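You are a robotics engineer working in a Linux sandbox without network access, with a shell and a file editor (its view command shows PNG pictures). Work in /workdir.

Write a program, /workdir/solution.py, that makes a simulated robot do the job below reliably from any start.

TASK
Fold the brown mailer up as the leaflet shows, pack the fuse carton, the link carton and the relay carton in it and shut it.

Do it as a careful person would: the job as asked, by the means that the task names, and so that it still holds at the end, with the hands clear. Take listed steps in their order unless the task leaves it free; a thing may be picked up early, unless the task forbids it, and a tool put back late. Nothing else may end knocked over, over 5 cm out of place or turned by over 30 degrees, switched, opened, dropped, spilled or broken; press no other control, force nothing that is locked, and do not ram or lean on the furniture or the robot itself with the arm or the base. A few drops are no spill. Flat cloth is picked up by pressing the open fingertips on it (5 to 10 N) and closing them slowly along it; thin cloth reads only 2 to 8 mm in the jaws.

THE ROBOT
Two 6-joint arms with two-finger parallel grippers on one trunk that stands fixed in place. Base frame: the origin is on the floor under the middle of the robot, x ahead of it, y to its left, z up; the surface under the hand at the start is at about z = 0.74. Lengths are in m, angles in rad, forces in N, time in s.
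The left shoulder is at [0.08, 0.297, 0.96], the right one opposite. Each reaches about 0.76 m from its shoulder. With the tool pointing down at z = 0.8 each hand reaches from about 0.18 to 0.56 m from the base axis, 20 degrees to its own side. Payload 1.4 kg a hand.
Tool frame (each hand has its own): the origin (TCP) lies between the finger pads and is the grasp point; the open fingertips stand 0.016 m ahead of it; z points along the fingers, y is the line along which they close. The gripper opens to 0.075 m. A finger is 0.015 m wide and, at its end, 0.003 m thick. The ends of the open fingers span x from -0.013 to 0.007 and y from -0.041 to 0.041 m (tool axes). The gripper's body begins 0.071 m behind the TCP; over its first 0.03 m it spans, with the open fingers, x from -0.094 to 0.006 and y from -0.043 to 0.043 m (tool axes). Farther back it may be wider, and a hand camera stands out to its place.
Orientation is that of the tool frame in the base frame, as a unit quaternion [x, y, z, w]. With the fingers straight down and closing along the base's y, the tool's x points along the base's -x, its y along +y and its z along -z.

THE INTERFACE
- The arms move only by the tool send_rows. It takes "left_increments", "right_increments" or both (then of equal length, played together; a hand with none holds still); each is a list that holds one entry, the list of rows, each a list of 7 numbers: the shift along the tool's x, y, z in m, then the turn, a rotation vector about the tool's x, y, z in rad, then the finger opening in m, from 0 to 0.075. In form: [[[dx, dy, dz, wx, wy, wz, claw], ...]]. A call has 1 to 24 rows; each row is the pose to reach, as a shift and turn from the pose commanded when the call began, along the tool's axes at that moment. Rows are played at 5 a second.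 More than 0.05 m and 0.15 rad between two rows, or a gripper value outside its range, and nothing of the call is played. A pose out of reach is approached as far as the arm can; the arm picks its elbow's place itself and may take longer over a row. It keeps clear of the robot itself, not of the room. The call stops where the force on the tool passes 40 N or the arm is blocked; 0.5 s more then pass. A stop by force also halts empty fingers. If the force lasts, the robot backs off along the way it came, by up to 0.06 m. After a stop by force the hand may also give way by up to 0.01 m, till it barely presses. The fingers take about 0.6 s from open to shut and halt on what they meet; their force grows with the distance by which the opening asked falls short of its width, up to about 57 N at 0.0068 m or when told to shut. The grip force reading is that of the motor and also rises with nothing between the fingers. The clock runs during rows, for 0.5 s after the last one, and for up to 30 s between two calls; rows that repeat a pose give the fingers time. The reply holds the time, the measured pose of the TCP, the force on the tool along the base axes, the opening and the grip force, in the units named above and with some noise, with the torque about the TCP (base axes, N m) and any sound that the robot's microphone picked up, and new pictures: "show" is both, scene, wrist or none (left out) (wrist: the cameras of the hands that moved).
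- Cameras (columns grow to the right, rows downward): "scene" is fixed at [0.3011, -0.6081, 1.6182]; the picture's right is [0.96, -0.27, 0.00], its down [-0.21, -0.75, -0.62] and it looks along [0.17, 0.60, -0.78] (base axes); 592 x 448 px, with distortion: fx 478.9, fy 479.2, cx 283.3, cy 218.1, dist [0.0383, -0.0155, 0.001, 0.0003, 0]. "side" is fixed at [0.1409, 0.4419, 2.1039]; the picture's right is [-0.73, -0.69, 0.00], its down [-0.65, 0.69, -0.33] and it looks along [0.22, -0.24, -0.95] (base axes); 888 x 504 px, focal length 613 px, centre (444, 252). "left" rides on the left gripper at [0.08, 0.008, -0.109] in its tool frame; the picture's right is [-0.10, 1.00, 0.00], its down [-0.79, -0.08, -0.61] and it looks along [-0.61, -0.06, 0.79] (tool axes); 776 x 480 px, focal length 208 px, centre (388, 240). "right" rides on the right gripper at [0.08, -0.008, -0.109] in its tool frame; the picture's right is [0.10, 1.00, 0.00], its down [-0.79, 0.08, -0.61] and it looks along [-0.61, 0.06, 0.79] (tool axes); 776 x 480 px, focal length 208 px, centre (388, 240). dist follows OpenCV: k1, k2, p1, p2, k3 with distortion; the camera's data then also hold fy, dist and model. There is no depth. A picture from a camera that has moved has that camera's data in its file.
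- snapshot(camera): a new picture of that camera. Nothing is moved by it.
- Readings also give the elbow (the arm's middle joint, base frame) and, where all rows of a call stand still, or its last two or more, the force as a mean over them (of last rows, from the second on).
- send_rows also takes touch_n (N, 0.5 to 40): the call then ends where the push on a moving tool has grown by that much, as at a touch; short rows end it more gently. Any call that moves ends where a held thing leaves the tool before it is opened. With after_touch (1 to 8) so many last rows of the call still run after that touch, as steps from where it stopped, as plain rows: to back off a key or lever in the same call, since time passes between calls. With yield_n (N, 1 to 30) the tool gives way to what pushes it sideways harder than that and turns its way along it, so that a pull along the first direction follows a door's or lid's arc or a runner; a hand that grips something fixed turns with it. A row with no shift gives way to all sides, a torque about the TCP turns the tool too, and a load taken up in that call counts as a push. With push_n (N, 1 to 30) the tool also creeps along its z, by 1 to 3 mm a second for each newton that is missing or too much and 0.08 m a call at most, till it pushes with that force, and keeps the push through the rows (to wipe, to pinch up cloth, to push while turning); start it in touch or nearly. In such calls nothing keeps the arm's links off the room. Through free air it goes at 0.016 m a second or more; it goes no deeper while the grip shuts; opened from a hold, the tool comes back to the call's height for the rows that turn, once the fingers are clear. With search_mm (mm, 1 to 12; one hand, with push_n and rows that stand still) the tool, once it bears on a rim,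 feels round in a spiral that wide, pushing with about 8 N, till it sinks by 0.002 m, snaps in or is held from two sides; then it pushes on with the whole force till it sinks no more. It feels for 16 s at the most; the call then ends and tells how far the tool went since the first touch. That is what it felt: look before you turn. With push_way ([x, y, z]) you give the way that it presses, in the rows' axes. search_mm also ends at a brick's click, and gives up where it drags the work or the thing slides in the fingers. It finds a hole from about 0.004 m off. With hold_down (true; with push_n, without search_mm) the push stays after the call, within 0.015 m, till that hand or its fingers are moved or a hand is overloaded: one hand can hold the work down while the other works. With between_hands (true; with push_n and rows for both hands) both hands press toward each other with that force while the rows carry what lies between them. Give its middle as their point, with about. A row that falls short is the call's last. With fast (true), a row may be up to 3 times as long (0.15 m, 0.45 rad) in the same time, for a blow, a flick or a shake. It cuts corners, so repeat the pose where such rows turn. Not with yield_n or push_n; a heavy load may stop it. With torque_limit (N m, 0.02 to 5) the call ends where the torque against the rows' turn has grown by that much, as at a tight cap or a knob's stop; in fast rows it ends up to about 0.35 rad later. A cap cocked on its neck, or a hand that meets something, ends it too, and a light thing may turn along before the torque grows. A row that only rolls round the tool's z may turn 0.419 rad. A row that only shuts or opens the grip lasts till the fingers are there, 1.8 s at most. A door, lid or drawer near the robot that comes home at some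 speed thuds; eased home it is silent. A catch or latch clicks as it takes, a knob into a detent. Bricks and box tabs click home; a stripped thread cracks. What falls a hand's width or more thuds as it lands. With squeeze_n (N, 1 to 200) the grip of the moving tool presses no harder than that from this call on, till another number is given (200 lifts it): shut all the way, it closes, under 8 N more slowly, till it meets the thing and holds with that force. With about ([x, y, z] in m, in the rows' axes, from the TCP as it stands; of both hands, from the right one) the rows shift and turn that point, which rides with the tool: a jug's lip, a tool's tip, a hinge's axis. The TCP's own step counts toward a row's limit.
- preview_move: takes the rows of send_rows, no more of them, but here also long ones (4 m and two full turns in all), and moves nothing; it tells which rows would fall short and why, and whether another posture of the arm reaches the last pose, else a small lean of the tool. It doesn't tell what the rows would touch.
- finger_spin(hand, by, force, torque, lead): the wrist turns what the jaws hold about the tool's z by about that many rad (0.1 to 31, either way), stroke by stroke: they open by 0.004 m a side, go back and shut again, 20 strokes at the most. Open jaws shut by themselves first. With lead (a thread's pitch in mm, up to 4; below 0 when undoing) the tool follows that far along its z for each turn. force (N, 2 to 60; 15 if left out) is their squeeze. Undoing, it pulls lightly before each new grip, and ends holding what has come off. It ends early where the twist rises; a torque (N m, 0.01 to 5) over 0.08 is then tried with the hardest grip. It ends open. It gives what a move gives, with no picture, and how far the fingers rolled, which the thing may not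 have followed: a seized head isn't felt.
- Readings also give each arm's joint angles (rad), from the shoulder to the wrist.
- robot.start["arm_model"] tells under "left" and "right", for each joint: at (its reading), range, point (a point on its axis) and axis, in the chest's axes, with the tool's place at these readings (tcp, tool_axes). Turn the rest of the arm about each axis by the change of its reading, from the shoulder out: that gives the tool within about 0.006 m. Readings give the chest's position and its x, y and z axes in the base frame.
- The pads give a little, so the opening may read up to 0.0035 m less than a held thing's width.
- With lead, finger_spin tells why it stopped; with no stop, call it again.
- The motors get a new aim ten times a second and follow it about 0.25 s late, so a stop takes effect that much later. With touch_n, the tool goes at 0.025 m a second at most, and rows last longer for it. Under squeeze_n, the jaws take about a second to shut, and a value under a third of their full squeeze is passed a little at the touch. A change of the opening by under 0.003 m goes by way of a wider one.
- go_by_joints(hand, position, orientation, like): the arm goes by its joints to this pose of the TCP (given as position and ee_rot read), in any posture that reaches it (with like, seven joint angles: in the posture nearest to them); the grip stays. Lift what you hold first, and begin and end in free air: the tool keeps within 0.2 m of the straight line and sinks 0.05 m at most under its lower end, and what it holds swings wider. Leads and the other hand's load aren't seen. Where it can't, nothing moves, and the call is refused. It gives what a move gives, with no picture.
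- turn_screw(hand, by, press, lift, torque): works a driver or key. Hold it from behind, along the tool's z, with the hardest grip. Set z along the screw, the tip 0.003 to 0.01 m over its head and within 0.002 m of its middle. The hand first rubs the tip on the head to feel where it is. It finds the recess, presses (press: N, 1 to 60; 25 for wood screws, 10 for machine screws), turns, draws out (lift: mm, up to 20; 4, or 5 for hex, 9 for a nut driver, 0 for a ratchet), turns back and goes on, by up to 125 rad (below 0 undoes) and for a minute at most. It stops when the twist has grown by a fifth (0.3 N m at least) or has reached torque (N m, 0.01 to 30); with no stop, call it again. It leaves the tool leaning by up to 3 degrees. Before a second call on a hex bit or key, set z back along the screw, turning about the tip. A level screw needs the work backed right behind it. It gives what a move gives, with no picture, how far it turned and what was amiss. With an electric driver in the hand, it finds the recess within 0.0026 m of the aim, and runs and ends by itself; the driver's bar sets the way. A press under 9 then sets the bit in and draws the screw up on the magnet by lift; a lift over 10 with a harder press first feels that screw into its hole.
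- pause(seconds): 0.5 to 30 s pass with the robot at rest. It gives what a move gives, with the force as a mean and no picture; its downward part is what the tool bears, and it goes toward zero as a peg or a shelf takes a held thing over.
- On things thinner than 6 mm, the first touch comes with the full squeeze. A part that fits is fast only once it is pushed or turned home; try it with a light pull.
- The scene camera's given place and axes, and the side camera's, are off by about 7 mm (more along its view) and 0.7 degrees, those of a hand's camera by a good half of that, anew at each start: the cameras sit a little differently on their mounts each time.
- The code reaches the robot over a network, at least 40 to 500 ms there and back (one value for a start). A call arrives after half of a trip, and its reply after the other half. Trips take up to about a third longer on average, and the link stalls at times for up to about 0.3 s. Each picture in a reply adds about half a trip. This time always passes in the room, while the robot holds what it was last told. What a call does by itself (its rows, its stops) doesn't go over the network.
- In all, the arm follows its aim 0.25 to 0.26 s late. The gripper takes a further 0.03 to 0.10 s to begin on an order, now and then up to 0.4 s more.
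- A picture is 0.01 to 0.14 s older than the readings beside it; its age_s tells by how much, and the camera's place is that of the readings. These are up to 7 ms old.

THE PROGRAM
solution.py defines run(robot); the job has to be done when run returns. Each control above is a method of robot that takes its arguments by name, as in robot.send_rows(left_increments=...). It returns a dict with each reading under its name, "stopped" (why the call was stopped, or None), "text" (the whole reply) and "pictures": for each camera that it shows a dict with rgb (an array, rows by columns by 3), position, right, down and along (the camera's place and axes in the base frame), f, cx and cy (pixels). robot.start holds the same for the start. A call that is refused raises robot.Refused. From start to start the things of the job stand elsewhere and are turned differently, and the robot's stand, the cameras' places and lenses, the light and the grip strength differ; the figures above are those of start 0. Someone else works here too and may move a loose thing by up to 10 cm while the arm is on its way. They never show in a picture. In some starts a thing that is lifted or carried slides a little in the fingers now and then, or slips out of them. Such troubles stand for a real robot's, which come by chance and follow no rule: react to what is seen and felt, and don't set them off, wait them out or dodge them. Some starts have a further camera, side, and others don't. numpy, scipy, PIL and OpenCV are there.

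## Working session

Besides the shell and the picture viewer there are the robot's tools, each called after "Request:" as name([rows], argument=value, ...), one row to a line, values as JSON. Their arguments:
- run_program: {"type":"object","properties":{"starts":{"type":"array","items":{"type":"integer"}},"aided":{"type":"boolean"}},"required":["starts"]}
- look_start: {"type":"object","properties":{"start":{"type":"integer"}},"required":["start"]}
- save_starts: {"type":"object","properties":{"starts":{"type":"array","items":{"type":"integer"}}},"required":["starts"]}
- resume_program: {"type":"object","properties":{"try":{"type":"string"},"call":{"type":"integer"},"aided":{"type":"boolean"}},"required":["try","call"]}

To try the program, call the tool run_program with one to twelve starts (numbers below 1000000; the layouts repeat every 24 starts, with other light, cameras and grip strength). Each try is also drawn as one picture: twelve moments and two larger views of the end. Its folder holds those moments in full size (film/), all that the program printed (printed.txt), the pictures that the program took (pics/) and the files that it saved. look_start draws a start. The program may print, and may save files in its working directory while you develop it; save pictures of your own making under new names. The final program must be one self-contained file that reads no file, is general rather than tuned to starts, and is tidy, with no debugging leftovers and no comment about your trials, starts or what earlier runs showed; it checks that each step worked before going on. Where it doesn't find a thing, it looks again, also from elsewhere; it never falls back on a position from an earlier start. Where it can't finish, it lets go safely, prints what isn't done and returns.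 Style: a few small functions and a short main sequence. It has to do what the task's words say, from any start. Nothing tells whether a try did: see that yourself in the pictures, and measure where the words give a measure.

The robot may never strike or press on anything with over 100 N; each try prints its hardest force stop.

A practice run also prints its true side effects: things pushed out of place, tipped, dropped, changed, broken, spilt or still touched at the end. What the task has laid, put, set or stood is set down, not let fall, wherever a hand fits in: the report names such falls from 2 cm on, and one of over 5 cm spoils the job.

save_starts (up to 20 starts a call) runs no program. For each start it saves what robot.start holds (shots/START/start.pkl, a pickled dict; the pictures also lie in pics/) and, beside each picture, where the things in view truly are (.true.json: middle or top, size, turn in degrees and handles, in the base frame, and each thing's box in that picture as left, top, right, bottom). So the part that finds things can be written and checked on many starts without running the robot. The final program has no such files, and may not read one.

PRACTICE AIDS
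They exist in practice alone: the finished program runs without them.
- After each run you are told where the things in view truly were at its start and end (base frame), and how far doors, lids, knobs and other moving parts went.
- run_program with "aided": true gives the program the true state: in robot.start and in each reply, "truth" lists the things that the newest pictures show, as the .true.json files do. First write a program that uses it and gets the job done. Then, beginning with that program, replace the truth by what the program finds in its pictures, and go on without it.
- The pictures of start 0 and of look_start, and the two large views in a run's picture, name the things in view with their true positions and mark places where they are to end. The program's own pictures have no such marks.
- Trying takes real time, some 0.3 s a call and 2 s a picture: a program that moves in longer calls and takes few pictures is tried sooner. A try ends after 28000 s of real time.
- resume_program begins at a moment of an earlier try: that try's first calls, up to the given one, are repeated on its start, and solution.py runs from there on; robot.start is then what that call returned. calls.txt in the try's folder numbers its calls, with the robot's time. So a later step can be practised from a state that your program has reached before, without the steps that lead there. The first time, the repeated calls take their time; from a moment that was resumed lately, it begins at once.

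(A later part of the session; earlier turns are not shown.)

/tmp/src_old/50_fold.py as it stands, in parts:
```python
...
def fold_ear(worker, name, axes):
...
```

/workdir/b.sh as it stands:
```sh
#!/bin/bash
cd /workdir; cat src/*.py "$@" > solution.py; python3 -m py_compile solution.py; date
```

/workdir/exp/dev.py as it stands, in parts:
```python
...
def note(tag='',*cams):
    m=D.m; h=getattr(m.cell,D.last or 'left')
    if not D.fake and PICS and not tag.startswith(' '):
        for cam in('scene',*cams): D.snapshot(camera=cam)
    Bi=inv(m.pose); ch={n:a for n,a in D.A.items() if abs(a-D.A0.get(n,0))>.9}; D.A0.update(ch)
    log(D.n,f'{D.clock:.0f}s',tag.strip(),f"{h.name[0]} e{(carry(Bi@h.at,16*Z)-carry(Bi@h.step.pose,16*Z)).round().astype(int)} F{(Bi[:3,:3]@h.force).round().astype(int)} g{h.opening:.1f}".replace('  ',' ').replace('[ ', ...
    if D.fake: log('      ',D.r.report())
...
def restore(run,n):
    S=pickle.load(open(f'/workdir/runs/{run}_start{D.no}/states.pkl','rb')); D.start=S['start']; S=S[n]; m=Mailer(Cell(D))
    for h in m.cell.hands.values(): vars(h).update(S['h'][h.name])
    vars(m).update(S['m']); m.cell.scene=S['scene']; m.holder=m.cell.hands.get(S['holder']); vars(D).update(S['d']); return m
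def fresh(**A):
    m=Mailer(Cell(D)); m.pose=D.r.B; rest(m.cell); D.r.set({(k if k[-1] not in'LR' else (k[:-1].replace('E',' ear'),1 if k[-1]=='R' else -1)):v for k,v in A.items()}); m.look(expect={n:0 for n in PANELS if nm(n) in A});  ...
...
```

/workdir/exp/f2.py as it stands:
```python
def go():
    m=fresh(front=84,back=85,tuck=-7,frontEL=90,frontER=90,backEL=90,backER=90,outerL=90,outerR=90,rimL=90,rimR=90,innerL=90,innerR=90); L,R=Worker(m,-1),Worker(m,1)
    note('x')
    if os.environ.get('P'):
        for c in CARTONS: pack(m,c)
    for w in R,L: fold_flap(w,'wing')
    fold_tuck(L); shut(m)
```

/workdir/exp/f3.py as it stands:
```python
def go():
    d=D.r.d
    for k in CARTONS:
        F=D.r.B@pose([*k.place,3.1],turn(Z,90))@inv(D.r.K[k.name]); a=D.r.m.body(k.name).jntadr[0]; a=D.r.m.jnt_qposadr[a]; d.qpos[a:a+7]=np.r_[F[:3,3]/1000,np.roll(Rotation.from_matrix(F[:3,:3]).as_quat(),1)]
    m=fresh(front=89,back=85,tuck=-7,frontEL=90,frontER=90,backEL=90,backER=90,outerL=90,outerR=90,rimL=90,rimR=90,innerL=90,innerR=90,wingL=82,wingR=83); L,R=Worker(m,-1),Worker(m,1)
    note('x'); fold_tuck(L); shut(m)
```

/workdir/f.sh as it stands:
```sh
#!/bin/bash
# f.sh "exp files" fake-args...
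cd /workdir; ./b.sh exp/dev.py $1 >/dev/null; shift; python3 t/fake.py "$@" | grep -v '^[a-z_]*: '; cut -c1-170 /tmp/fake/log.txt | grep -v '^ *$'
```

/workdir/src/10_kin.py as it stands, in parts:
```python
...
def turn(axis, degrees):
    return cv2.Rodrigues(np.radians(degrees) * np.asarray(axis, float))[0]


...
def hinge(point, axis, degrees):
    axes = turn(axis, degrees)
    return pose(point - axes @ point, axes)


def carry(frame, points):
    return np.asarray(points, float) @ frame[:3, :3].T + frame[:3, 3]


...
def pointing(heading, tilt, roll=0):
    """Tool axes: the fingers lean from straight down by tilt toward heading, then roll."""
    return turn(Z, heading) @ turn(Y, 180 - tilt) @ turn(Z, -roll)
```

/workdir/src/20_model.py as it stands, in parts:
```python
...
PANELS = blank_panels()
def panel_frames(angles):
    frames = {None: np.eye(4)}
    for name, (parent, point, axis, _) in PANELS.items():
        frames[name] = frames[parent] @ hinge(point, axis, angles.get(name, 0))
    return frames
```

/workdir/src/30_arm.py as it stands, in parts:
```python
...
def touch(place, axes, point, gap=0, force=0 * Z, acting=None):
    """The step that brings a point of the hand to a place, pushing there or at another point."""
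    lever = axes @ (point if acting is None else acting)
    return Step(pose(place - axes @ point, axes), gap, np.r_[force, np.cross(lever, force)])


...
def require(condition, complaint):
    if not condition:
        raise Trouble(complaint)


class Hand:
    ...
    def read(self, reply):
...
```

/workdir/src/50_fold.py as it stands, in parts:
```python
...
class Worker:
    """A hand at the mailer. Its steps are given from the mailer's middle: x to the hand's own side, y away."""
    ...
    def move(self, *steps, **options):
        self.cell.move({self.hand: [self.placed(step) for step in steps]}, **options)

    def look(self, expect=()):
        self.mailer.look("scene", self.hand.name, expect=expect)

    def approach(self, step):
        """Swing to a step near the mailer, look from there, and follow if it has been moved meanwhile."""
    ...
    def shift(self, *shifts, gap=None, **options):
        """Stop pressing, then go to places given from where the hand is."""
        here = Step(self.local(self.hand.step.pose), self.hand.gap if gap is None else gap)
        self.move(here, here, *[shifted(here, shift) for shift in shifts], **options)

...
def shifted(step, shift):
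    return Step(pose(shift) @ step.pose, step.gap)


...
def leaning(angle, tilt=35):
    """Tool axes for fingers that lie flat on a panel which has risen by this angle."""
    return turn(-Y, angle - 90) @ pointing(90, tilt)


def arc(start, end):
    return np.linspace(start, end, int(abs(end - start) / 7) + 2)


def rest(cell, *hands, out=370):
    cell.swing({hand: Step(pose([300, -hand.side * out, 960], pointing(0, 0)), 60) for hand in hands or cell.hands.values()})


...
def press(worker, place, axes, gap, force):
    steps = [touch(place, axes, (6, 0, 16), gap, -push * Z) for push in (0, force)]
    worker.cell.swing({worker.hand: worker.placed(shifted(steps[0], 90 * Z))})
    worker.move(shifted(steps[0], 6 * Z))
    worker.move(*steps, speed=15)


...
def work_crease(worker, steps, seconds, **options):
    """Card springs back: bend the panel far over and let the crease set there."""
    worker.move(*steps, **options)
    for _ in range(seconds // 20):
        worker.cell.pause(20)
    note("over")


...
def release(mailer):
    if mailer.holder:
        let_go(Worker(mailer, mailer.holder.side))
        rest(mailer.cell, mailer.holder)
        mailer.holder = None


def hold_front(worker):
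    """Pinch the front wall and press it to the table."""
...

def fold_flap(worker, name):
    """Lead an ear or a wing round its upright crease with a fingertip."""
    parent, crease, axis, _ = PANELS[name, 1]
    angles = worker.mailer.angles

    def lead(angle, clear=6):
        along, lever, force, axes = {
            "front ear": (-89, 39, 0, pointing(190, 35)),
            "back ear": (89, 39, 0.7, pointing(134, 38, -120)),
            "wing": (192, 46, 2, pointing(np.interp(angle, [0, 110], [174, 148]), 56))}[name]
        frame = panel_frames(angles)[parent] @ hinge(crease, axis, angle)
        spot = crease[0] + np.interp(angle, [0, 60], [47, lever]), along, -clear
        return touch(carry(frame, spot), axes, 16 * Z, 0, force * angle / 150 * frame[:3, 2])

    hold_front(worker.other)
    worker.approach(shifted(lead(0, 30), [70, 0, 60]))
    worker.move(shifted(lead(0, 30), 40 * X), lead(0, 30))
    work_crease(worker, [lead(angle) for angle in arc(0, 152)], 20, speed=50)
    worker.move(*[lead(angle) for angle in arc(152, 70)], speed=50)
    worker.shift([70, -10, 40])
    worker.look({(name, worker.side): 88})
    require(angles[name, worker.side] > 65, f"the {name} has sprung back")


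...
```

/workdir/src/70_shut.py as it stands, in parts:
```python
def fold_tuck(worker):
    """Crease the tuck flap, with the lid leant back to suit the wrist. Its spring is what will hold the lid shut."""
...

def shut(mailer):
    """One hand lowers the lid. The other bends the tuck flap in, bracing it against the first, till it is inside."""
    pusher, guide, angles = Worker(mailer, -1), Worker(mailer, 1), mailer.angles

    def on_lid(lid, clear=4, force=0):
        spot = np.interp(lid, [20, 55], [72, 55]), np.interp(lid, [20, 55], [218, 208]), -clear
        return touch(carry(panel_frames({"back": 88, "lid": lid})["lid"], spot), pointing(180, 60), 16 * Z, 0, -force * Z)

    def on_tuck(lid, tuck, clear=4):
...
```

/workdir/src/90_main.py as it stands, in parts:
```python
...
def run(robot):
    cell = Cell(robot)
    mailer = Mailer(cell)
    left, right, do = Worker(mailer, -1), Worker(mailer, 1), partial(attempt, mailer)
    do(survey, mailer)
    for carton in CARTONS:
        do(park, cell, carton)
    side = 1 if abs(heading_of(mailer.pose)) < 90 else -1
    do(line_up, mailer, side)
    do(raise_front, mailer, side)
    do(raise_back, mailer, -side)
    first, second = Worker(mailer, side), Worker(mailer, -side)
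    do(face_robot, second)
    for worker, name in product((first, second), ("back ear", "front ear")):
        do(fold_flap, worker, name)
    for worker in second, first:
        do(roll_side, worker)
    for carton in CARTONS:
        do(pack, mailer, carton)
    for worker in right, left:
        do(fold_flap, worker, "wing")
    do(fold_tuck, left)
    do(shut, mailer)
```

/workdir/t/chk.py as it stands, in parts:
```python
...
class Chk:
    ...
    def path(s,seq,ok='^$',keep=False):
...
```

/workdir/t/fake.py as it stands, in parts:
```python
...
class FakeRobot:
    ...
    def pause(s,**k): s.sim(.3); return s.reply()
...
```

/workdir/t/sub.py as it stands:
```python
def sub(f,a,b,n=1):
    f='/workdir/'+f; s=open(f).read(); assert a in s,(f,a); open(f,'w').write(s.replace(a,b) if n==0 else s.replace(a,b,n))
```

```bash
cd /workdir && cp src/70_shut.py exp/70_shut_two.py && python3 - <<'E'
s=open('src/70_shut.py').read()
i=s.index('def shut(')
s=s[:i]+'''def shut(worker):
    """One fingertip on the tuck flap curls it in and draws the lid down, while the other hand holds the box."""
    angles = worker.mailer.angles

    def on_tuck(share, clear=2):
        back, lid, tuck, heading, force = [np.interp(share, [0, 0.5, 0.8, 1], values) for values in (
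            [angles["back"], 88, 89, 89], [angles["lid"], 30, 54, 70], [angles["tuck"], 95, 118, 118],
            [175, 150, 135, 135], [0, 1, 1.5, 1.5])]
        frame = panel_frames({"back": back, "lid": lid, "tuck": tuck})["tuck"]
        return touch(carry(frame, (-10, 274, -clear)), pointing(heading, 45), (4, 0, 16), 0, force * frame[:3, 2])

    def on_lid(lid, force=0):
        spot = carry(panel_frames({"back": 90, "lid": lid})["lid"], (0, 216, 0))
        return touch(spot, pointing(135, 35), (6, 0, 16), 0, -force * Z)

    release(worker.mailer)
    press(worker.other, np.array([101, -35, 66]), leaning(70, 20), 0, 14)
    worker.approach(shifted(on_tuck(0, 35), 30 * X))
    worker.move(on_tuck(0, 20), on_tuck(0, 0), speed=40)
    note("on tuck")
    for part in np.linspace(0.05, 1, 20).reshape(-1, 4):
        worker.move(*[on_tuck(share) for share in part], speed=40)
        note(f" in {part[-1]:.1f}")
    note("in", worker.hand.name)
    worker.shift([5, -20, 15], [5, -20, 65], speed=50)
    note(" off")
    worker.move(*[on_lid(lid) for lid in arc(45, 90)], on_lid(90, 8), speed=40)
    note("pressed")
    worker.cell.pause(20)
    for each in worker, worker.other:
        each.shift(20 * Z, [70, -20, 90], speed=60)
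    rest(worker.cell)
    worker.mailer.look(expect={"back": 90, "lid": 88, "tuck": 90})
    note("shut")
    require(angles["lid"] > 80, "the lid has come up again")
'''
open('src/70_shut.py','w').write(s)
E
sed -i 's/shut(m)/shut(L)/' exp/f3.py exp/f2.py; sed -i 's/do(shut, mailer)/do(shut, left)/' src/90_main.py
for k in 1 0.4; do KS=$k ./f.sh exp/f3.py 22 420 0 -90 | sed -n '/on tuck/,$p;/TROUB/p'; done
```

```text
24 42s on tuck l e[0 0 0] F[0 1 0] g-4.0 (420, 0, -89, 0) tuck=67
       Rf/rimR:17N Lf/tuck:0N Rf/outerR:1 Rf/innerR:3 Rf/front_earR:5
25 44s in 0.2 l e[1 0 1] F[1 1 1] g-4.0 (419, 0, -89, 0) back=91 lid=5 tuck=75
       Rf/rimR:16N Lf/tuck:1N Rf/outerR:1 Rf/innerR:3 Rf/front_earR:5 RF/wingR:6 Rf/wingR:7
26 46s in 0.4 l e[2 0 2] F[0 0 2] g-3.9  back=89 lid=24 tuck=85
       Rf/rimR:16N Lf/tuck:2N Rf/outerR:1 Rf/innerR:3 Rf/wingR:3 RF/wingR:4 Rf/front_earR:5
27 48s in 0.6 l e[2 -1 2] F[0 -1 2] g-3.9 (420, 0, -89, 0) back=84 lid=48 tuck=90 wingR=89 wingL=88
       Rf/rimR:17N Lf/tuck:3N Rf/outerR:1 Rf/innerR:3 Rf/wingR:4 Rf/front_earR:5 RF/wingR:6
28 50s in 0.8 l e[3 -7 -1] F[-1 -5 3] g-3.8  lid=67 tuck=101
       Rf/rimR:17N Lf/tuck:6N Rf/outerR:1 Rf/innerR:3 Rf/wingR:3 Rf/front_earR:5 Lf/lid:5
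29 52s in 1.0 l e[3 -9 -3] F[-1 -6 2] g-3.8 (420, 0, -90, 0) front=88 lid=83 tuck=98
       Rf/rimR:17N Lf/tuck:7N Lf/front:1N Lf/lid:1 Rf/outerR:1 Rf/innerR:3 Rf/wingR:3 Rf/front_earR:5 Rf/lid:7
29 52s in l e[3 -9 -3] F[-1 -6 2] g-3.8  
30 54s off l e[0 0 0] F[0 0 0] g-4.0 (420, 0, -89, 0) front=84 back=86 lid=75 tuck=92
       Rf/rimR:16N Lf/front:2N Lf/tuck:6N Rf/outerR:1 Lf/lid:2 Rf/innerR:3 Rf/front_earR:3 Rf/wingR:3 Rf/lid:7
31 59s pressed l e[-1 -3 -3] F[1 0 5] g-4.0 (419, 1, -89, 0) front=89 back=91 lid=91 tuck=89
       Rf/rimR:16N Lf/lid:8N Rf/outerR:1 Rf/innerR:3 Rf/front_earR:3 Rf/wingR:3 Rf/lid:6 Lf/tuck:9
36 69s shut l e[0 0 0] F[0 0 0] g60.0  
       Rf/rimR:16N Lf/lid:7N Rf/outerR:1 Rf/innerR:3 Rf/front_earR:5 Rf/wingR:7 Rf/lid:7
END 36 69s real 18s (419, 1, -89, 0) {'fuse carton': (420, 44, 743, 3, 0), 'link carton': (422, -46, 743, -1, 0), 'relay carton': (420, 2, 743, 0, 0)} front=88 back=91 li
!! 36 dry run ok
24 42s on tuck l e[0 0 0] F[0 1 0] g-4.0 (419, 0, -89, 0) lid=-4 tuck=68
       Rf/rimR:17N Lf/tuck:0N Rf/outerR:1 Rf/innerR:3 Rf/front_earR:5
25 44s in 0.2 l e[0 0 0] F[0 1 1] g-4.0  back=90 lid=5 tuck=77
       Rf/rimR:16N Lf/tuck:1N Rf/outerR:1 Rf/innerR:3 Rf/front_earR:5 RF/wingR:6 Rf/wingR:7
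26 46s in 0.4 l e[1 0 1] F[1 0 1] g-4.0  back=89 lid=24 tuck=87
       Rf/rimR:17N Lf/tuck:1N Rf/outerR:1 Rf/innerR:3 Rf/wingR:3 RF/wingR:4 Rf/front_earR:5
27 48s in 0.6 l e[1 0 1] F[0 -1 1] g-3.9  back=84 lid=48 tuck=93 wingR=89 wingL=88
       Rf/rimR:16N Lf/tuck:2N Rf/outerR:1 Rf/innerR:3 Rf/wingR:5 Rf/front_earR:5 RF/wingR:6
28 50s in 0.8 l e[2 -2 0] F[0 -3 2] g-3.9  lid=66 tuck=114
       Rf/rimR:17N Lf/tuck:4N Rf/outerR:1 Lf/lid:2 Rf/innerR:3 Rf/wingR:3 Rf/front_earR:5
29 52s in 1.0 l e[2 -10 -4] F[-1 -6 2] g-4.1 (420, 0, -89, 0) front=88 lid=84 tuck=98
       Rf/rimR:17N Lf/tuck:5N Lf/front:1N Lf/lid:1 Rf/outerR:1 Rf/innerR:2 Rf/wingR:3 Rf/front_earR:5 Rf/lid:7
29 52s in l e[2 -10 -4] F[-1 -6 2] g-4.1  
30 54s off l e[0 0 0] F[0 0 0] g-4.0 (419, 0, -89, 0) front=84 back=86 lid=74 tuck=93
       Rf/rimR:17N Lf/tuck:4N Lf/front:1N Lf/lid:1 Rf/outerR:1 Rf/innerR:2 Rf/front_earR:3 Rf/wingR:3 Rf/lid:7
31 59s pressed l e[-2 -3 -3] F[1 0 6] g-4.0 (419, 1, -89, 0) front=89 back=91 lid=91 tuck=89
       Rf/rimR:16N Lf/lid:8N Rf/outerR:1 Rf/innerR:3 Rf/front_earR:3 Rf/wingR:3 Rf/lid:6
36 69s shut l e[0 0 0] F[0 0 0] g60.0 (418, 1, -88, 0) 
       Rf/rimR:16N Lf/lid:9N Rf/outerR:1 Rf/innerR:3 Rf/front_earR:5 Rf/wingR:7 Rf/lid:7
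END 36 69s real 19s (418, 1, -88, 0) {'fuse carton': (419, 44, 743, 3, 0), 'link carton': (421, -45, 743, -1, 0), 'relay carton': (419, 2, 743, 0, 0)} front=89 back=91 li
!! 36 dry run ok
```

```bash
cd /workdir && python3 - <<'E'
import sys; sys.path.insert(0,'t')
from sub import sub
f='src/70_shut.py'
sub(f,'tuck, heading, force','tuck, nod, force')
sub(f,'[175, 150, 135, 135]','[0, 20, 42, 42]')
sub(f,'(-10, 274, -clear)), pointing(heading, 45), (4, 0, 16), 0,','(-10, 278, -clear)), turn(X, nod) @ pointing(180, 30), (6, 0, 16), 0,')
sub(f,'30, 54, 70]','30, 53, 67]')
sub(f,'pointing(135, 35)','turn(X, 15) @ pointing(180, 25)')
E
for k in 1 0.4; do KS=$k ./f.sh exp/f3.py 22 420 0 -90 | sed -n '/on tuck/,$p;/TROUB/p' | sed 's/R[fF]\/[a-zR_]*:[0-9N]* *//g' | grep -v '^ *$'; done
```

```text
TROUBLE the left hand cannot reach [488.  23. 987.] [ 0.  -0.5 -0.9]
TROUBLE the left hand cannot reach [495.  23. 987.] [ 0.  -0.5 -0.9]
```

```bash
cd /workdir && python3 - <<'E'
import sys; sys.path.insert(0,'t')
from sub import sub
f='src/70_shut.py'
sub(f,'[0, 20, 42, 42]','[16, 30, 42, 42]')
sub(f,'turn(X, nod) @ pointing(180, 30)','turn(X, nod) @ pointing(180, 58 - 0.66 * nod)')
sub(f,'(-10, 278,','(0, 278,')
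E
for k in 1 0.4; do KS=$k ./f.sh exp/f3.py 22 430 0 -90 | sed -n '/on tuck/,$p;/TROUB/p' | sed 's/R[fF]\/[a-zR_]*:[0-9N]* *//g' | grep -v '^ *$'; done
```

```text
24 42s on tuck l e[0 0 0] F[0 1 0] g-4.0 (430, 0, -89, 0) 
       Lf/tuck:0N 
25 44s in 0.2 l e[1 0 1] F[1 1 1] g-4.0  back=91 lid=4 tuck=75
       Lf/tuck:1N 
26 46s in 0.4 l e[3 0 2] F[1 0 2] g-4.0  lid=20 tuck=87
       Lf/tuck:2N 
27 48s in 0.6 l e[3 0 3] F[0 -1 2] g-4.0  back=84 lid=46 tuck=91 wingR=88 wingL=88
       Lf/tuck:3N 
28 50s in 0.8 l e[3 -1 1] F[0 -3 3] g-3.9  lid=62 tuck=107
       Lf/tuck:4N 
29 51s in 1.0 l e[3 -2 0] F[0 -4 2] g-3.9  lid=76 tuck=105
       Lf/tuck:4N Lf/front:8 
29 51s in l e[3 -2 0] F[0 -4 2] g-3.9  
30 53s off l e[0 0 0] F[0 0 -1] g-4.0  back=91 lid=49 tuck=66
       Lf/tuck:4N Lf/front:5 
32 59s pressed l e[-4 -15 -10] F[1 -2 1] g-3.9 (434, -1, -91, 0) front=87 back=84 lid=93 tuck=85
       Lf/tuck:10N Lf/front:1 Lf/lid:3 
37 70s shut l e[0 0 0] F[0 0 0] g60.0  front=84 lid=72 tuck=89
       Lf/tuck:5N Lf/front:0 Lf/lid:3 
TROUBLE the lid has come up again
TROUBLE the lid has come up again
END 37 70s real 17s (434, -1, -91, 0) {'fuse carton': (434, 44, 743, 1, 0), 'link carton': (435, -47, 743, -2, 0), 'relay carton': (434, 1, 743, -1, 0)} front=84 back=84 
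!! 37 dry run ok
24 42s on tuck l e[0 0 0] F[0 1 0] g-4.0 (430, 0, -89, 0) 
       Lf/tuck:0N 
25 44s in 0.2 l e[0 0 0] F[0 1 0] g-4.0 (429, 0, -89, 0) back=90 lid=5 tuck=77
       Lf/tuck:1N 
26 46s in 0.4 l e[1 0 0] F[1 0 1] g-4.0  lid=21 tuck=88
       Lf/tuck:1N 
27 48s in 0.6 l e[1 0 1] F[0 0 1] g-4.0  back=84 lid=46 tuck=93 wingR=88 wingL=88
       Lf/tuck:1N 
28 50s in 0.8 l e[2 1 2] F[0 -1 1] g-4.0  lid=61 tuck=111
       Lf/tuck:2N 
29 51s in 1.0 l e[2 0 2] F[0 -2 1] g-3.9  lid=75
       Lf/tuck:2N 
29 51s in l e[2 0 2] F[0 -2 1] g-3.9  
30 54s off l e[0 0 0] F[0 0 -1] g-4.0  front=84 back=85 lid=69 tuck=91
       Lf/tuck:2N Lf/front:7 
32 60s pressed l e[1 2 4] F[-1 -2 14] g-3.9 (428, 1, -88, 0) front=91 back=91 lid=87 tuck=40
       Lf/lid:17N 
37 70s shut l e[0 0 0] F[0 0 0] g60.0 (427, 1, -88, 0) front=90 lid=66 tuck=66
       Lf/lid:16N 
TROUBLE the lid has come up again
TROUBLE the lid has come up again
END 37 70s real 18s (427, 1, -88, 0) {'fuse carton': (427, 44, 743, 4, 0), 'link carton': (431, -45, 743, 0, 0), 'relay carton': (428, 2, 743, 0, 0)} front=90 back=91 lid
!! 37 dry run ok
```

```bash
cd /workdir && python3 - <<'E'
import sys; sys.path.insert(0,'t')
from sub import sub
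f='src/70_shut.py'
sub(f,'(0, 278,','(0, 274,')
sub(f,'30, 53, 67]','30, 53, 72]')
sub(f,'[5, -20, 15], [5, -20, 65]','[0, -18, 2], [0, -25, 65]')
E
for k in 1 0.4; do KS=$k ./f.sh exp/f3.py 22 430 0 -90 | sed -n '/in 0.8/,$p;/TROUB/p' | sed 's/R[fF]\/[a-zR_]*:[0-9N]* *//g' | grep -v '^ *$'; done
cat > exp/e.py <<'E'
def go():
    m=restore('053',556); L,R=Worker(m,-1),Worker(m,1)
    shut(R)
E
./b.sh exp/dev.py exp/e.py; tail -n 2 runs/053_start22/calls.txt
```

```text
28 50s in 0.8 l e[3 -1 2] F[0 -4 3] g-3.9  lid=62 tuck=106
       Lf/tuck:5N 
29 52s in 1.0 l e[3 -3 0] F[0 -4 2] g-3.9 (430, 0, -90, 0) lid=80 tuck=103
       Lf/tuck:4N Lf/front:2 
29 52s in l e[3 -3 0] F[0 -4 2] g-3.9  
30 54s off l e[0 0 0] F[0 1 -1] g-4.0 (430, 0, -89, 0) front=84 back=87 lid=76 tuck=93
       Lf/tuck:4N Lf/front:1N 
32 60s pressed l e[-1 -3 -3] F[1 0 6] g-3.9 (429, 1, -89, 0) front=89 back=91 lid=91 tuck=89
       Lf/lid:9N 
37 71s shut l e[0 0 0] F[0 0 0] g60.0  
       Lf/lid:7N 
END 37 71s real 18s (429, 1, -89, 0) {'fuse carton': (429, 44, 743, 3, 0), 'link carton': (432, -45, 743, -1, 0), 'relay carton': (430, 1, 743, 0, 0)} front=88 back=91 li
!! 37 dry run ok
28 50s in 0.8 l e[2 1 2] F[0 -1 1] g-4.0  lid=61 tuck=110
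       Lf/tuck:2N 
29 52s in 1.0 l e[2 0 1] F[0 -2 1] g-3.9  lid=80
       Lf/tuck:2N Lf/front:5 
29 52s in l e[2 0 1] F[0 -2 1] g-3.9  
30 55s off l e[0 0 0] F[0 1 -1] g-4.0  front=84 back=87 lid=77 tuck=94
       Lf/tuck:2N Lf/front:0 
32 60s pressed l e[-1 -3 -3] F[1 0 6] g-3.9 (428, 1, -89, 0) front=89 back=91 lid=91 tuck=89
       Lf/lid:7N 
37 71s shut l e[0 0 0] F[0 0 0] g60.0 (428, 1, -88, 0) 
       Lf/lid:8N 
END 37 71s real 19s (428, 1, -88, 0) {'fuse carton': (428, 43, 743, 3, 0), 'link carton': (431, -45, 743, 0, 0), 'relay carton': (428, 2, 743, 0, 0)} front=89 back=91 lid
!! 37 dry run ok
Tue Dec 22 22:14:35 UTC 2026
555 1030.6 s send_rows
556 1034.3 s send_rows
```

```bash
cd /workdir && sed 's/shut(L)/rest(m.cell); shut(R)/' exp/f3.py > /tmp/f4.py; KS=.5 ./f.sh /tmp/f4.py 22 422 0 -90 | sed -n '/tuck bent/,/in 0.2/p;/END/p'
cat > exp/e.py <<'E'
def go():
    m=restore('053',556); L,R=Worker(m,-1),Worker(m,1)
    rest(m.cell); shut(R)
E
./b.sh exp/dev.py exp/e.py
```

```text
13 23s tuck bent l e[0 1 2] F[-1 1 3] g3.1  back=84 lid=-32 tuck=112
       Lf/tuck:63N Rf/front:59N Lf/wingL:4 LF/wingL:4
15 27s left l e[0 0 0] F[1 0 0] g26.0  lid=-4 tuck=66
       Lf/tuck:60N Rf/front:59N Lf/wingL:4 LF/wingL:4 Rm5/tuck:5
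17 30s left r e[0 0 0] F[-1 0 0] g26.0  
       Rf/front:60N
25 48s on tuck r e[0 0 0] F[0 1 0] g-4.0  tuck=68
       Lf/rimL:17N Rf/tuck:0N Lf/outerL:1 Lf/innerL:3 Lf/front_earL:5
26 50s in 0.2 r e[-1 0 0] F[0 1 1] g-4.0  back=90 lid=4 tuck=77
END 38 77s real 18s (422, 0, -90, 0) {'fuse carton': (421, 43, 743, -3, 0), 'link carton': (425, -41, 743, 0, 0), 'relay carton': (423, 2, 743, 0, 0)} front=89 back=91 li
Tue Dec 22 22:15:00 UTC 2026
```

Request:
resume_program(try="053_start22", call=556, aided=true)

```text
start 22: the program ran to its end; ended at 1106 s after 30 calls; force stops 0; side effects: none; picture: runs/054_start22/film.png
truly, at the start (base frame, m): brown mailer middle [0.454, 0.046, 0.741], turned -89.0 degrees; fuse carton middle [0.479, 0.416, 0.754], turned -91.0 degrees; brown mailer inside top [0.458, 0.046, 0.743], turned -89.0 degrees; link carton middle [0.613, -0.283, 0.752], turned -21.0 degrees; relay carton middle [0.624, 0.507, 0.755], turned 13.0 degrees; brown mailer right front ear middle [0.367, -0.082, 0.741], turned to -0.0 degrees (shut 90.0, open 0.0); brown mailer front wall middle [0.364, 0.044, 0.741], turned to 0.0 degrees (shut 90.0, open 0.0); brown mailer right outer wall middle [0.456, -0.089, 0.741], turned to -0.0 degrees (shut 90.0, open 0.0); brown mailer right wall top middle [0.456, -0.124, 0.741], turned to 0.0 degrees (shut 90.0, open 0.0); brown mailer left front ear middle [0.363, 0.171, 0.741], turned to -0.0 degrees (shut 90.0, open 0.0); brown mailer right inner wall middle [0.457, -0.158, 0.741], turned to 0.0 degrees (shut 90.0, open 0.0); brown mailer left outer wall middle [0.452, 0.181, 0.741], turned to -0.0 degrees (shut 90.0, open 0.0); brown mailer right back ear middle [0.545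, -0.079, 0.741], turned to 0.0 degrees (shut 90.0, open 0.0); brown mailer back wall middle [0.545, 0.047, 0.741], turned to -0.0 degrees (shut 90.0, open 0.0); brown mailer left wall top middle [0.451, 0.216, 0.741], turned to 0.0 degrees (shut 90.0, open 0.0); brown mailer left inner wall middle [0.451, 0.25, 0.741], turned to 0.0 degrees (shut 90.0, open 0.0)
truly, at the end (base frame, m): brown mailer middle [0.414, -0.004, 0.741], turned -89.0 degrees; fuse carton middle [0.416, 0.051, 0.757], turned 178.0 degrees; brown mailer inside top [0.418, -0.004, 0.743], turned -89.0 degrees; link carton middle [0.415, -0.051, 0.755], turned 1.0 degrees; relay carton middle [0.418, 0.002, 0.758], turned 1.0 degrees; brown mailer left lid wing middle [0.443, 0.092, 0.861], turned to 81.0 degrees (shut 90.0, open 0.0); brown mailer left wall top middle [0.413, 0.096, 0.805], turned to 77.9 degrees (shut 90.0, open 0.0); brown mailer right lid wing middle [0.445, -0.098, 0.861], turned to 83.3 degrees (shut 90.0, open 0.0); brown mailer right wall top middle [0.416, -0.104, 0.805], turned to 81.3 degrees (shut 90.0, open 0.0); brown mailer left front ear middle [0.38, 0.096, 0.772], turned to 89.5 degrees (shut 90.0, open 0.0); brown mailer left outer wall middle [0.413, 0.1, 0.773], turned to 89.7 degrees (shut 90.0, open 0.0); brown mailer left inner wall middle [0.413, 0.093, 0.775], turned to 101.3 degrees (shut 90.0, open 0.0); brown mailer right outer wall middle [0.416, -0.107, 0.773], turned to 89.6 degrees (shut 90.0, open 0.0); brown mailer right inner wall middle [0.416, -0.1, 0.775], turned to 98.0 degrees (shut 90.0, open 0.0); brown mailer left back ear middle [0.445, 0.097, 0.771], turned to 89.5 degrees (shut 90.0, open 0.0); brown mailer right back ear middle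 [0.448, -0.103, 0.771], turned to 89.5 degrees (shut 90.0, open 0.0)
truly, parts that move: brown mailer right front ear turns from 90 (shut) to 0 (open) degrees: -0 at the start, -0 to 93.4 on the way, 89.5 at the end; brown mailer front wall turns from 90 (shut) to 0 (open) degrees: 0 at the start, 0 to 91.1 on the way, 89.6 at the end; brown mailer right outer wall turns from 90 (shut) to 0 (open) degrees: -0 at the start, -0 to 90.4 on the way, 89.6 at the end; brown mailer right wall top turns from 90 (shut) to 0 (open) degrees: 0 at the start, 0 to 93.7 on the way, 81.3 at the end; brown mailer left front ear turns from 90 (shut) to 0 (open) degrees: -0 at the start, -0 to 92.2 on the way, 89.5 at the end; brown mailer right inner wall turns from 90 (shut) to 0 (open) degrees: 0 at the start, 0 to 111.2 on the way, 98 at the end; brown mailer left outer wall turns from 90 (shut) to 0 (open) degrees: -0 at the start, -0 to 90.4 on the way, 89.7 at the end; brown mailer right back ear turns from 90 (shut) to 0 (open) degrees: 0 at the start, 0 to 90 on the way, 89.5 at the end
```

```bash
cd /workdir; cat runs/054*/log.txt | cut -c1-330 
```

```text
564    look 445 0.42 [ 2. -0. -0.] front-4 backER-3 frontER-9 backEL-9 frontEL-10 rimL+7 innerL+3 outerR+3 rimR-3 innerR-7 wingR+6 lid-3  
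566 1052s on tuck r e[-1 1 0] F[-3 6 1] g0.3 (414, -3, -89, 0) frontER=90 front=90 outerR=90 rimR=81 frontEL=90 innerR=98 outerL=90 backER=90 back=85 rimL=76 innerL=104 backEL=90 wingL=81 lid=-3 wingR=83 tuck=57
567 1054s in 0.2 r e[0 4 2] F[-1 4 1] g0.3 (414, -4, -89, 0) back=89 lid=4 tuck=69
568 1056s in 0.4 r e[-4 4 5] F[-2 2 2] g0.3  back=91 lid=14 tuck=87
569 1059s in 0.6 r e[-4 9 11] F[0 0 4] g0.3  rimL=78 innerL=101 lid=21 tuck=106
570 1061s in 0.8 r e[1 2 2] F[1 -1 0] g0.3  lid=1 tuck=59
571 1063s in 1.0 r e[0 4 3] F[-1 2 1] g0.3  
573 1063s in r e[0 4 3] F[-1 2 1] g0.3  
574 1066s off r e[0 0 -1] F[1 1 -2] g0.3  
577 1073s pressed r e[4 -4 -6] F[1 -2 2] g0.3  lid=12 tuck=106
585    look 591 0.47 [-2.  1.  0.] tuck+30 back-17 backER-14 frontER-9 backEL-8 frontEL-10 innerL+6 rimR-7 innerR-6 wingR+6 lid+97 BAD 
586 1105s shut l e[1 -1 1] F[1 1 0] g60.1  lid=3 tuck=60
TROUBLE the lid has come up again
END 586 1105s real 143s (414, -4, -89, 0) {'fuse carton': (416, 51, 757, 178, 0), 'link carton': (415, -51, 755, 1, 0), 'relay carton': (418, 2, 758, 1, 0)} frontER=90 front=90 outerR=90 rimR=81 frontEL=90 innerR=98 outerL=90 backER=90 back=91 rimL=78 innerL=101 backEL=90 wingL=81 lid=3 wingR=83 tuck=60
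```

```bash
cd /workdir && python3 - <<'E'
import sys; sys.path.insert(0,'t')
from sub import sub
f='src/50_fold.py'
sub(f,'''def fold_flap(worker, name):
    """Lead an ear or a wing round its upright crease with a fingertip."""
    parent, crease, axis, _ = PANELS[name, 1]
    angles = worker.mailer.angles

    def lead(angle, clear=6):
        along, lever, force, axes = {
            "front ear": (-89, 39, 0, pointing(190, 35)),
            "back ear": (89, 39, 0.7, pointing(134, 38, -120)),
            "wing": (192, 46, 2, pointing(np.interp(angle, [0, 110], [174, 148]), 56))}[name]
        frame = panel_frames(angles)[parent] @ hinge(crease, axis, angle)
        spot = crease[0] + np.interp(angle, [0, 60], [47, lever]), along, -clear
''','''def fold_ear(worker, name):
    """Lead an ear round its upright crease with a fingertip."""
    wall, crease, axis, _ = PANELS[name, 1]
    along, force, axes = (-89, 0, pointing(190, 35)) if wall == "front" else (89, 0.7, pointing(134, 38, -120))
    angles = worker.mailer.angles

    def lead(angle, clear=6):
        frame = panel_frames(angles)[wall] @ hinge(crease, axis, angle)
        spot = np.interp(angle, [0, 60], [147, 139]), along, -clear
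''')
s=open('src/70_shut.py').read()
s='''

def fold_wing(worker):
    """One finger leads the wing round, the other stays behind the lid, till they pinch it almost flat."""
    _, crease, axis, _ = PANELS["wing", 1]
    angles = worker.mailer.angles

    def astride(angle, clear=5):
        lid = panel_frames(angles)["lid"]
        tip = carry(lid @ hinge(crease, axis, angle), (136, 192, -clear))
        gap = np.clip(carry(lid, (0, 192, -np.interp(angle, [90, 130], [15, 3])))[1] - tip[1], 1, 75)
        return touch(tip, pointing(177, 60), (0, gap / 2, 16), gap)

    hold_front(worker.other)
    worker.approach(shifted(astride(0, 30), [70, 0, 60]))
    worker.move(shifted(astride(0, 30), 40 * X), astride(0, 30))
    work_crease(worker, [astride(angle) for angle in arc(0, 160)] + [astride(168, 0)], 8, speed=50)
    worker.move(*[astride(angle) for angle in arc(160, 75)], speed=50)
    worker.shift([60, -10, 30])
    worker.look({("wing", worker.side): 95})
    require(angles["wing", worker.side] > 75, "the wing has sprung back")
'''+s
open('src/70_shut.py','w').write(s)
sub(f,'''    for _ in range(seconds // 20):
        worker.cell.pause(20)
''','''    for waited in range(0, seconds, 30):
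        worker.cell.pause(min(30, seconds - waited))
''')
sub('src/90_main.py','do(fold_flap, worker, name)','do(fold_ear, worker, name)')
sub('src/90_main.py','do(fold_flap, worker, "wing")','do(fold_wing, worker)')
sub('exp/f2.py',"fold_flap(w,'wing')","fold_wing(w)")
E
KS=.5 ./f.sh exp/f2.py 22 428 0 -90 | sed -n '1,/upright/p;/END/p'
```

```text
dry run ok
2 3s x l e[0 0 0] F[0 0 0] g60.0 (428, 0, -90, 0) front=84 back=84 tuck=-7 frontER=90 backER=90 outerR=90 rimR=90 innerR=90 frontEL=90 backEL=90 outerL=90 rimL=90 innerL=
7 10s hold front l e[0 0 0] F[1 -1 8] g3.2  front=90
       Lf/front:64N
13 22s over r e[4 2 3] F[7 0 4] g15.3 (433, 6, -87, 1) back=86 lid=2 tuck=-6 wingR=168
       Rf/wingR:4N RF/tuck:8N Rf/tuck:5N Lf/front:64N Lm5/tuck:0 Rf/lid:2 RF/lid:8
17 30s left l e[0 0 0] F[1 0 0] g26.0 (429, 4, -89, 0) front=84 back=84 lid=-0 tuck=-7 wingR=98
       RF/tuck:5N Rf/tuck:1N Lf/front:64N Rf/wingR:2N Rf/lid:1 RF/lid:8
23 38s hold front r e[0 0 0] F[0 -1 8] g3.2 (429, 5, -89, 0) front=90
       Rf/front:58N Rf/wingR:3
29 51s over l e[-4 1 1] F[-6 0 2] g15.3 (436, -4, -92, 0) back=86 lid=2 tuck=-6 wingL=166
       Lf/wingL:5N LF/tuck:9N Lf/tuck:6N Rf/front:68N Rm5/tuck:0 Lf/lid:1 Rbody/wingR:4 LF/lid:8
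37 62s upright l e[0 -5 0] F[-1 -1 6] g3.1 (434, -1, -89, 0) front=89 back=89 lid=4 tuck=1 wingL=97
END 62 114s real 16s (429, 1, -87, 0) {'fuse carton': (530, 385, 740, 0, 0), 'link carton': (530, -385, 740, 0, 0), 'relay carton': (470, 462, 740, 0, 0)} front=84 back=9
```

```bash
cd /workdir && python3 - <<'E'
import sys; sys.path.insert(0,'t')
from sub import sub
f='src/70_shut.py'
sub(f,'''    def astride(angle, clear=5):''','''    def astride(angle, clear=5, behind=18):''')
sub(f,'-np.interp(angle, [90, 130], [15, 3])','-behind')
sub(f,'pointing(177, 60)','turn(X, -5) @ pointing(180, 60)')
sub(f,'[astride(168, 0)]','[astride(166, 0, 0)]')
E
KS=.5 ./f.sh exp/f2.py 22 428 0 -90 | sed -n '5,/upright/p;/END/p'
```

```text
TROUBLE the right hand cannot reach [ 534. -220.  938.] [-0.   0.9 -0.5]
END 7 10s real 1s (428, 0, -90, 0) {'fuse carton': (530, 385, 740, 0, 0), 'link carton': (530, -385, 740, 0, 0), 'relay carton': (470, 462, 740, 0, 0)} front=90 back=84 l
END 7 10s real 1s (428, 0, -90, 0) {'fuse carton': (530, 385, 740, 0, 0), 'link carton': (530, -385, 740, 0, 0), 'relay carton': (470, 462, 740, 0, 0)} front=90 back=84 l
!! 7 dry run ok
```

```bash
cd /workdir && python3 - <<'E'
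import sys; sys.path.insert(0,'t')
from sub import sub
f='src/70_shut.py'
sub(f,'turn(X, -5) @ pointing(180, 60)','turn(X, 9 - angle / 13) @ pointing(180, 60)')
sub(f,'[70, 0, 60]','[70, -15, 50]')
E
KS=.5 ./f.sh exp/f2.py 22 428 0 -90 | sed -n '5,/upright/p;/END/p'
cat > exp/e.py <<'E'
def go():
    if D.fake:
        m=fresh(front=89,back=85,tuck=57,frontEL=90,frontER=90,backEL=90,backER=90,outerL=90,outerR=90,rimL=90,rimR=90,innerL=90,innerR=90,wingL=82,wingR=83)
    else: m=restore('053',556)
    L,R=Worker(m,-1),Worker(m,1)
    rest(m.cell)
    press(L,np.array([97,-38,67]),leaning(86,25),0,10); note(' p10')
    for f in 18,26: L.move(touch(np.array([97,-38,67]),leaning(86,25),(6,0,16),0,-f*Z),settle=2); note(f' p{f}')
    note('x','left')
    L.shift(30*Z,[70,-20,60]); rest(m.cell); note(' up')
    fold_wing(R); fold_wing(L); fold_tuck(L); shut(L)
E
KS=.5 ./f.sh exp/e.py 22 422 0 -90 | grep -v '^     '; ./b.sh exp/dev.py exp/e.py
```

```text
13 22s over r e[0 -3 -1] F[0 -1 0] g13.7 (429, 4, -89, 0) back=85 lid=2 tuck=-4 wingR=167
       Rf/wingR:7N RF/tuck:2N Lm5/tuck:1N Lf/front:62N Rf/lid:0 Rf/tuck:1 RF/lid:1 RF/wingR:2
17 30s left l e[0 0 0] F[1 0 0] g26.0 (429, 4, -90, 0) front=84 back=84 lid=-0 tuck=-7 wingR=97
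       RF/tuck:1N Lf/front:62N Rf/wingR:2N Rf/tuck:5 Rf/lid:9 RF/lid:9
23 39s hold front r e[0 1 0] F[0 -1 8] g3.2  front=90
       Rf/wingR:1N Rf/front:59N
29 51s over l e[-1 -2 -1] F[-1 -1 0] g13.7 (433, -5, -91, 0) back=86 lid=2 tuck=-5 wingL=165
       Lf/wingL:11N LF/tuck:3N Rm5/tuck:1N Rf/front:67N Lf/lid:1N Lf/tuck:1 LF/lid:2 Rbody/wingR:3 LF/wingL:5
37 62s upright l e[0 -5 0] F[-1 -1 6] g3.1 (433, -3, -90, 0) front=89 back=89 lid=3 tuck=0 wingL=96
END 62 114s real 13s (430, -1, -88, 0) {'fuse carton': (530, 385, 740, 0, 0), 'link carton': (530, -385, 740, 0, 0), 'relay carton': (470, 462, 740, 0, 0)} front=84 back=
dry run ok
6 8s p10 l e[0 -1 -1] F[0 0 9] g-4.0 (422, 0, -90, 0) front=89 back=85 tuck=58 frontER=90 backER=90 outerR=90 rimR=90 innerR=90 wingR=83 frontEL=90 backEL=90 outerL=90 ri
7 9s p18 l e[0 -1 -1] F[0 0 17] g-3.9  
8 11s p26 l e[0 -1 -1] F[0 0 25] g-3.9  
8 11s x l e[0 -1 -1] F[0 0 25] g-3.9  
10 15s up l e[0 0 0] F[1 0 0] g60.0  
15 22s hold front l e[0 0 0] F[1 0 8] g3.1  
21 34s over r e[4 5 5] F[8 1 4] g14.3 (427, 5, -87, 2) back=87 tuck=27 wingR=162
25 42s left l e[0 0 0] F[1 0 0] g26.0 (423, 3, -90, 0) back=85 tuck=58 wingR=94
33 52s hold front r e[0 1 0] F[0 0 8] g3.2 (435, 19, -82, 0) 
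39 63s over l e[-1 1 0] F[-2 0 1] g13.8 (438, 16, -82, 0) tuck=11 wingL=166
47 76s upright l e[0 11 8] F[-2 1 10] g3.0 (439, 16, -82, 0) lid=-1 tuck=13 wingL=96
48 79s tuck bent l e[0 -1 0] F[-2 -2 4] g3.1  back=83 lid=-36 tuck=116
50 84s left l e[0 0 0] F[1 0 0] g26.0 (438, 16, -82, 0) lid=-9 tuck=68
52 86s left r e[0 0 0] F[-1 0 0] g26.0  
59 99s on tuck l e[0 0 0] F[0 1 0] g-4.0 (437, 16, -81, 0) tuck=69
60 101s in 0.2 l e[1 0 0] F[0 1 1] g-4.0  back=90 lid=0 tuck=79
61 103s in 0.4 l e[1 0 1] F[1 0 1] g-4.0  lid=19 tuck=90
62 105s in 0.6 l e[1 0 1] F[0 -1 1] g-4.0  back=84 lid=45 tuck=94
63 107s in 0.8 l e[2 0 2] F[0 -2 2] g-4.0  lid=60 tuck=110
64 109s in 1.0 l e[2 0 1] F[0 -2 1] g-3.9  lid=79
64 109s in l e[2 0 1] F[0 -2 1] g-3.9  
65 111s off l e[0 0 0] F[0 1 -1] g-4.0  front=84 back=88 lid=75 tuck=94
67 117s pressed l e[-1 -3 -3] F[1 0 6] g-3.9 (436, 17, -81, 0) front=89 back=91 lid=91 tuck=89
72 128s shut l e[0 0 0] F[0 0 0] g60.0 (435, 17, -80, 0) 
END 72 128s real 14s (435, 17, -80, 0) {'fuse carton': (530, 385, 740, 0, 0), 'link carton': (530, -385, 740, 0, 0), 'relay carton': (470, 462, 740, 0, 0)} front=89 back=
!! 72 dry run ok
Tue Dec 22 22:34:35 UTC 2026
```

```bash
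cd /workdir && sed -i 's/\[60, -10, 30\]/[50, -65, 20]/' src/70_shut.py && sed -i 's/fold_wing(R); fold_wing(L)/fold_wing(R); R.shift([0,-25,-35]); fold_wing(L)/' exp/e.py && KS=.5 ./f.sh exp/e.py 22 422 0 -90 | grep -A1 'hold front r'; ./b.sh exp/dev.py exp/e.py
```

```text
32 52s hold front r e[0 1 0] F[0 0 8] g3.2 (423, 3, -90, 0) 
       Rf/front:59N LF/tuck:2
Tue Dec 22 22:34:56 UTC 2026
```

Request:
resume_program(try="053_start22", call=556, aided=true)

```text
start 22: the program ran to its end; ended at 1232 s after 102 calls; force stops 0; side effects: none; picture: runs/055_start22/film.png
truly, at the start (base frame, m): brown mailer middle [0.454, 0.046, 0.741], turned -89.0 degrees; fuse carton middle [0.479, 0.416, 0.754], turned -91.0 degrees; brown mailer inside top [0.458, 0.046, 0.743], turned -89.0 degrees; link carton middle [0.613, -0.283, 0.752], turned -21.0 degrees; relay carton middle [0.624, 0.507, 0.755], turned 13.0 degrees; brown mailer right front ear middle [0.367, -0.082, 0.741], turned to -0.0 degrees (shut 90.0, open 0.0); brown mailer front wall middle [0.364, 0.044, 0.741], turned to 0.0 degrees (shut 90.0, open 0.0); brown mailer right outer wall middle [0.456, -0.089, 0.741], turned to -0.0 degrees (shut 90.0, open 0.0); brown mailer right wall top middle [0.456, -0.124, 0.741], turned to 0.0 degrees (shut 90.0, open 0.0); brown mailer left front ear middle [0.363, 0.171, 0.741], turned to -0.0 degrees (shut 90.0, open 0.0); brown mailer right inner wall middle [0.457, -0.158, 0.741], turned to 0.0 degrees (shut 90.0, open 0.0); brown mailer left outer wall middle [0.452, 0.181, 0.741], turned to -0.0 degrees (shut 90.0, open 0.0); brown mailer right back ear middle [0.545, -0.079, 0.741], turned to 0.0 degrees (shut 90.0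, open 0.0); brown mailer back wall middle [0.545, 0.047, 0.741], turned to -0.0 degrees (shut 90.0, open 0.0); brown mailer left wall top middle [0.451, 0.216, 0.741], turned to 0.0 degrees (shut 90.0, open 0.0); brown mailer left inner wall middle [0.451, 0.25, 0.741], turned to 0.0 degrees (shut 90.0, open 0.0)
truly, at the end (base frame, m): brown mailer middle [0.413, -0.003, 0.741], turned -88.0 degrees; fuse carton middle [0.414, 0.052, 0.757], turned 179.0 degrees; brown mailer inside top [0.417, -0.003, 0.743], turned -88.0 degrees; link carton middle [0.415, -0.05, 0.755], turned 2.0 degrees; relay carton middle [0.417, 0.003, 0.758], turned 2.0 degrees; brown mailer left wall top middle [0.41, 0.098, 0.804], turned to 92.3 degrees (shut 90.0, open 0.0); brown mailer left lid wing middle [0.451, 0.086, 0.863], turned to 100.5 degrees (shut 90.0, open 0.0); brown mailer right wall top middle [0.416, -0.103, 0.805], turned to 81.4 degrees (shut 90.0, open 0.0); brown mailer right lid wing middle [0.456, -0.089, 0.863], turned to 100.4 degrees (shut 90.0, open 0.0); brown mailer left outer wall middle [0.41, 0.101, 0.773], turned to 89.6 degrees (shut 90.0, open 0.0); brown mailer right outer wall middle [0.416, -0.106, 0.773], turned to 89.6 degrees (shut 90.0, open 0.0); brown mailer left inner wall middle [0.411, 0.094, 0.773], turned to 87.0 degrees (shut 90.0, open 0.0); brown mailer right inner wall middle [0.416, -0.099, 0.775], turned to 97.9 degrees (shut 90.0, open 0.0); brown mailer left back ear middle [0.444, 0.098, 0.773], turned to 89.5 degrees (shut 90.0, open 0.0); brown mailer right back ear middle [0.45, -0.102, 0.773], turned to 89.5 degrees (shut 90.0, open 0.0); brown mailer tuck flap middle [0.453, -0.001, 0.934], turned to 59.7 degrees (shut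 90.0, open 0.0)
truly, parts that move: brown mailer right front ear turns from 90 (shut) to 0 (open) degrees: -0 at the start, -0 to 89.5 on the way, 89.5 at the end; brown mailer front wall turns from 90 (shut) to 0 (open) degrees: 0 at the start, 0 to 90.6 on the way, 90.3 at the end; brown mailer right outer wall turns from 90 (shut) to 0 (open) degrees: -0 at the start, -0 to 90.4 on the way, 89.6 at the end; brown mailer right wall top turns from 90 (shut) to 0 (open) degrees: 0 at the start, 0 to 81.4 on the way, 81.4 at the end; brown mailer left front ear turns from 90 (shut) to 0 (open) degrees: -0 at the start, -0 to 90 on the way, 89.5 at the end; brown mailer right inner wall turns from 90 (shut) to 0 (open) degrees: 0 at the start, 0 to 98 on the way, 97.9 at the end; brown mailer left outer wall turns from 90 (shut) to 0 (open) degrees: -0 at the start, -0 to 90.4 on the way, 89.6 at the end; brown mailer right back ear turns from 90 (shut) to 0 (open) degrees: 0 at the start, 0 to 90 on the way, 89.5 at the end
```

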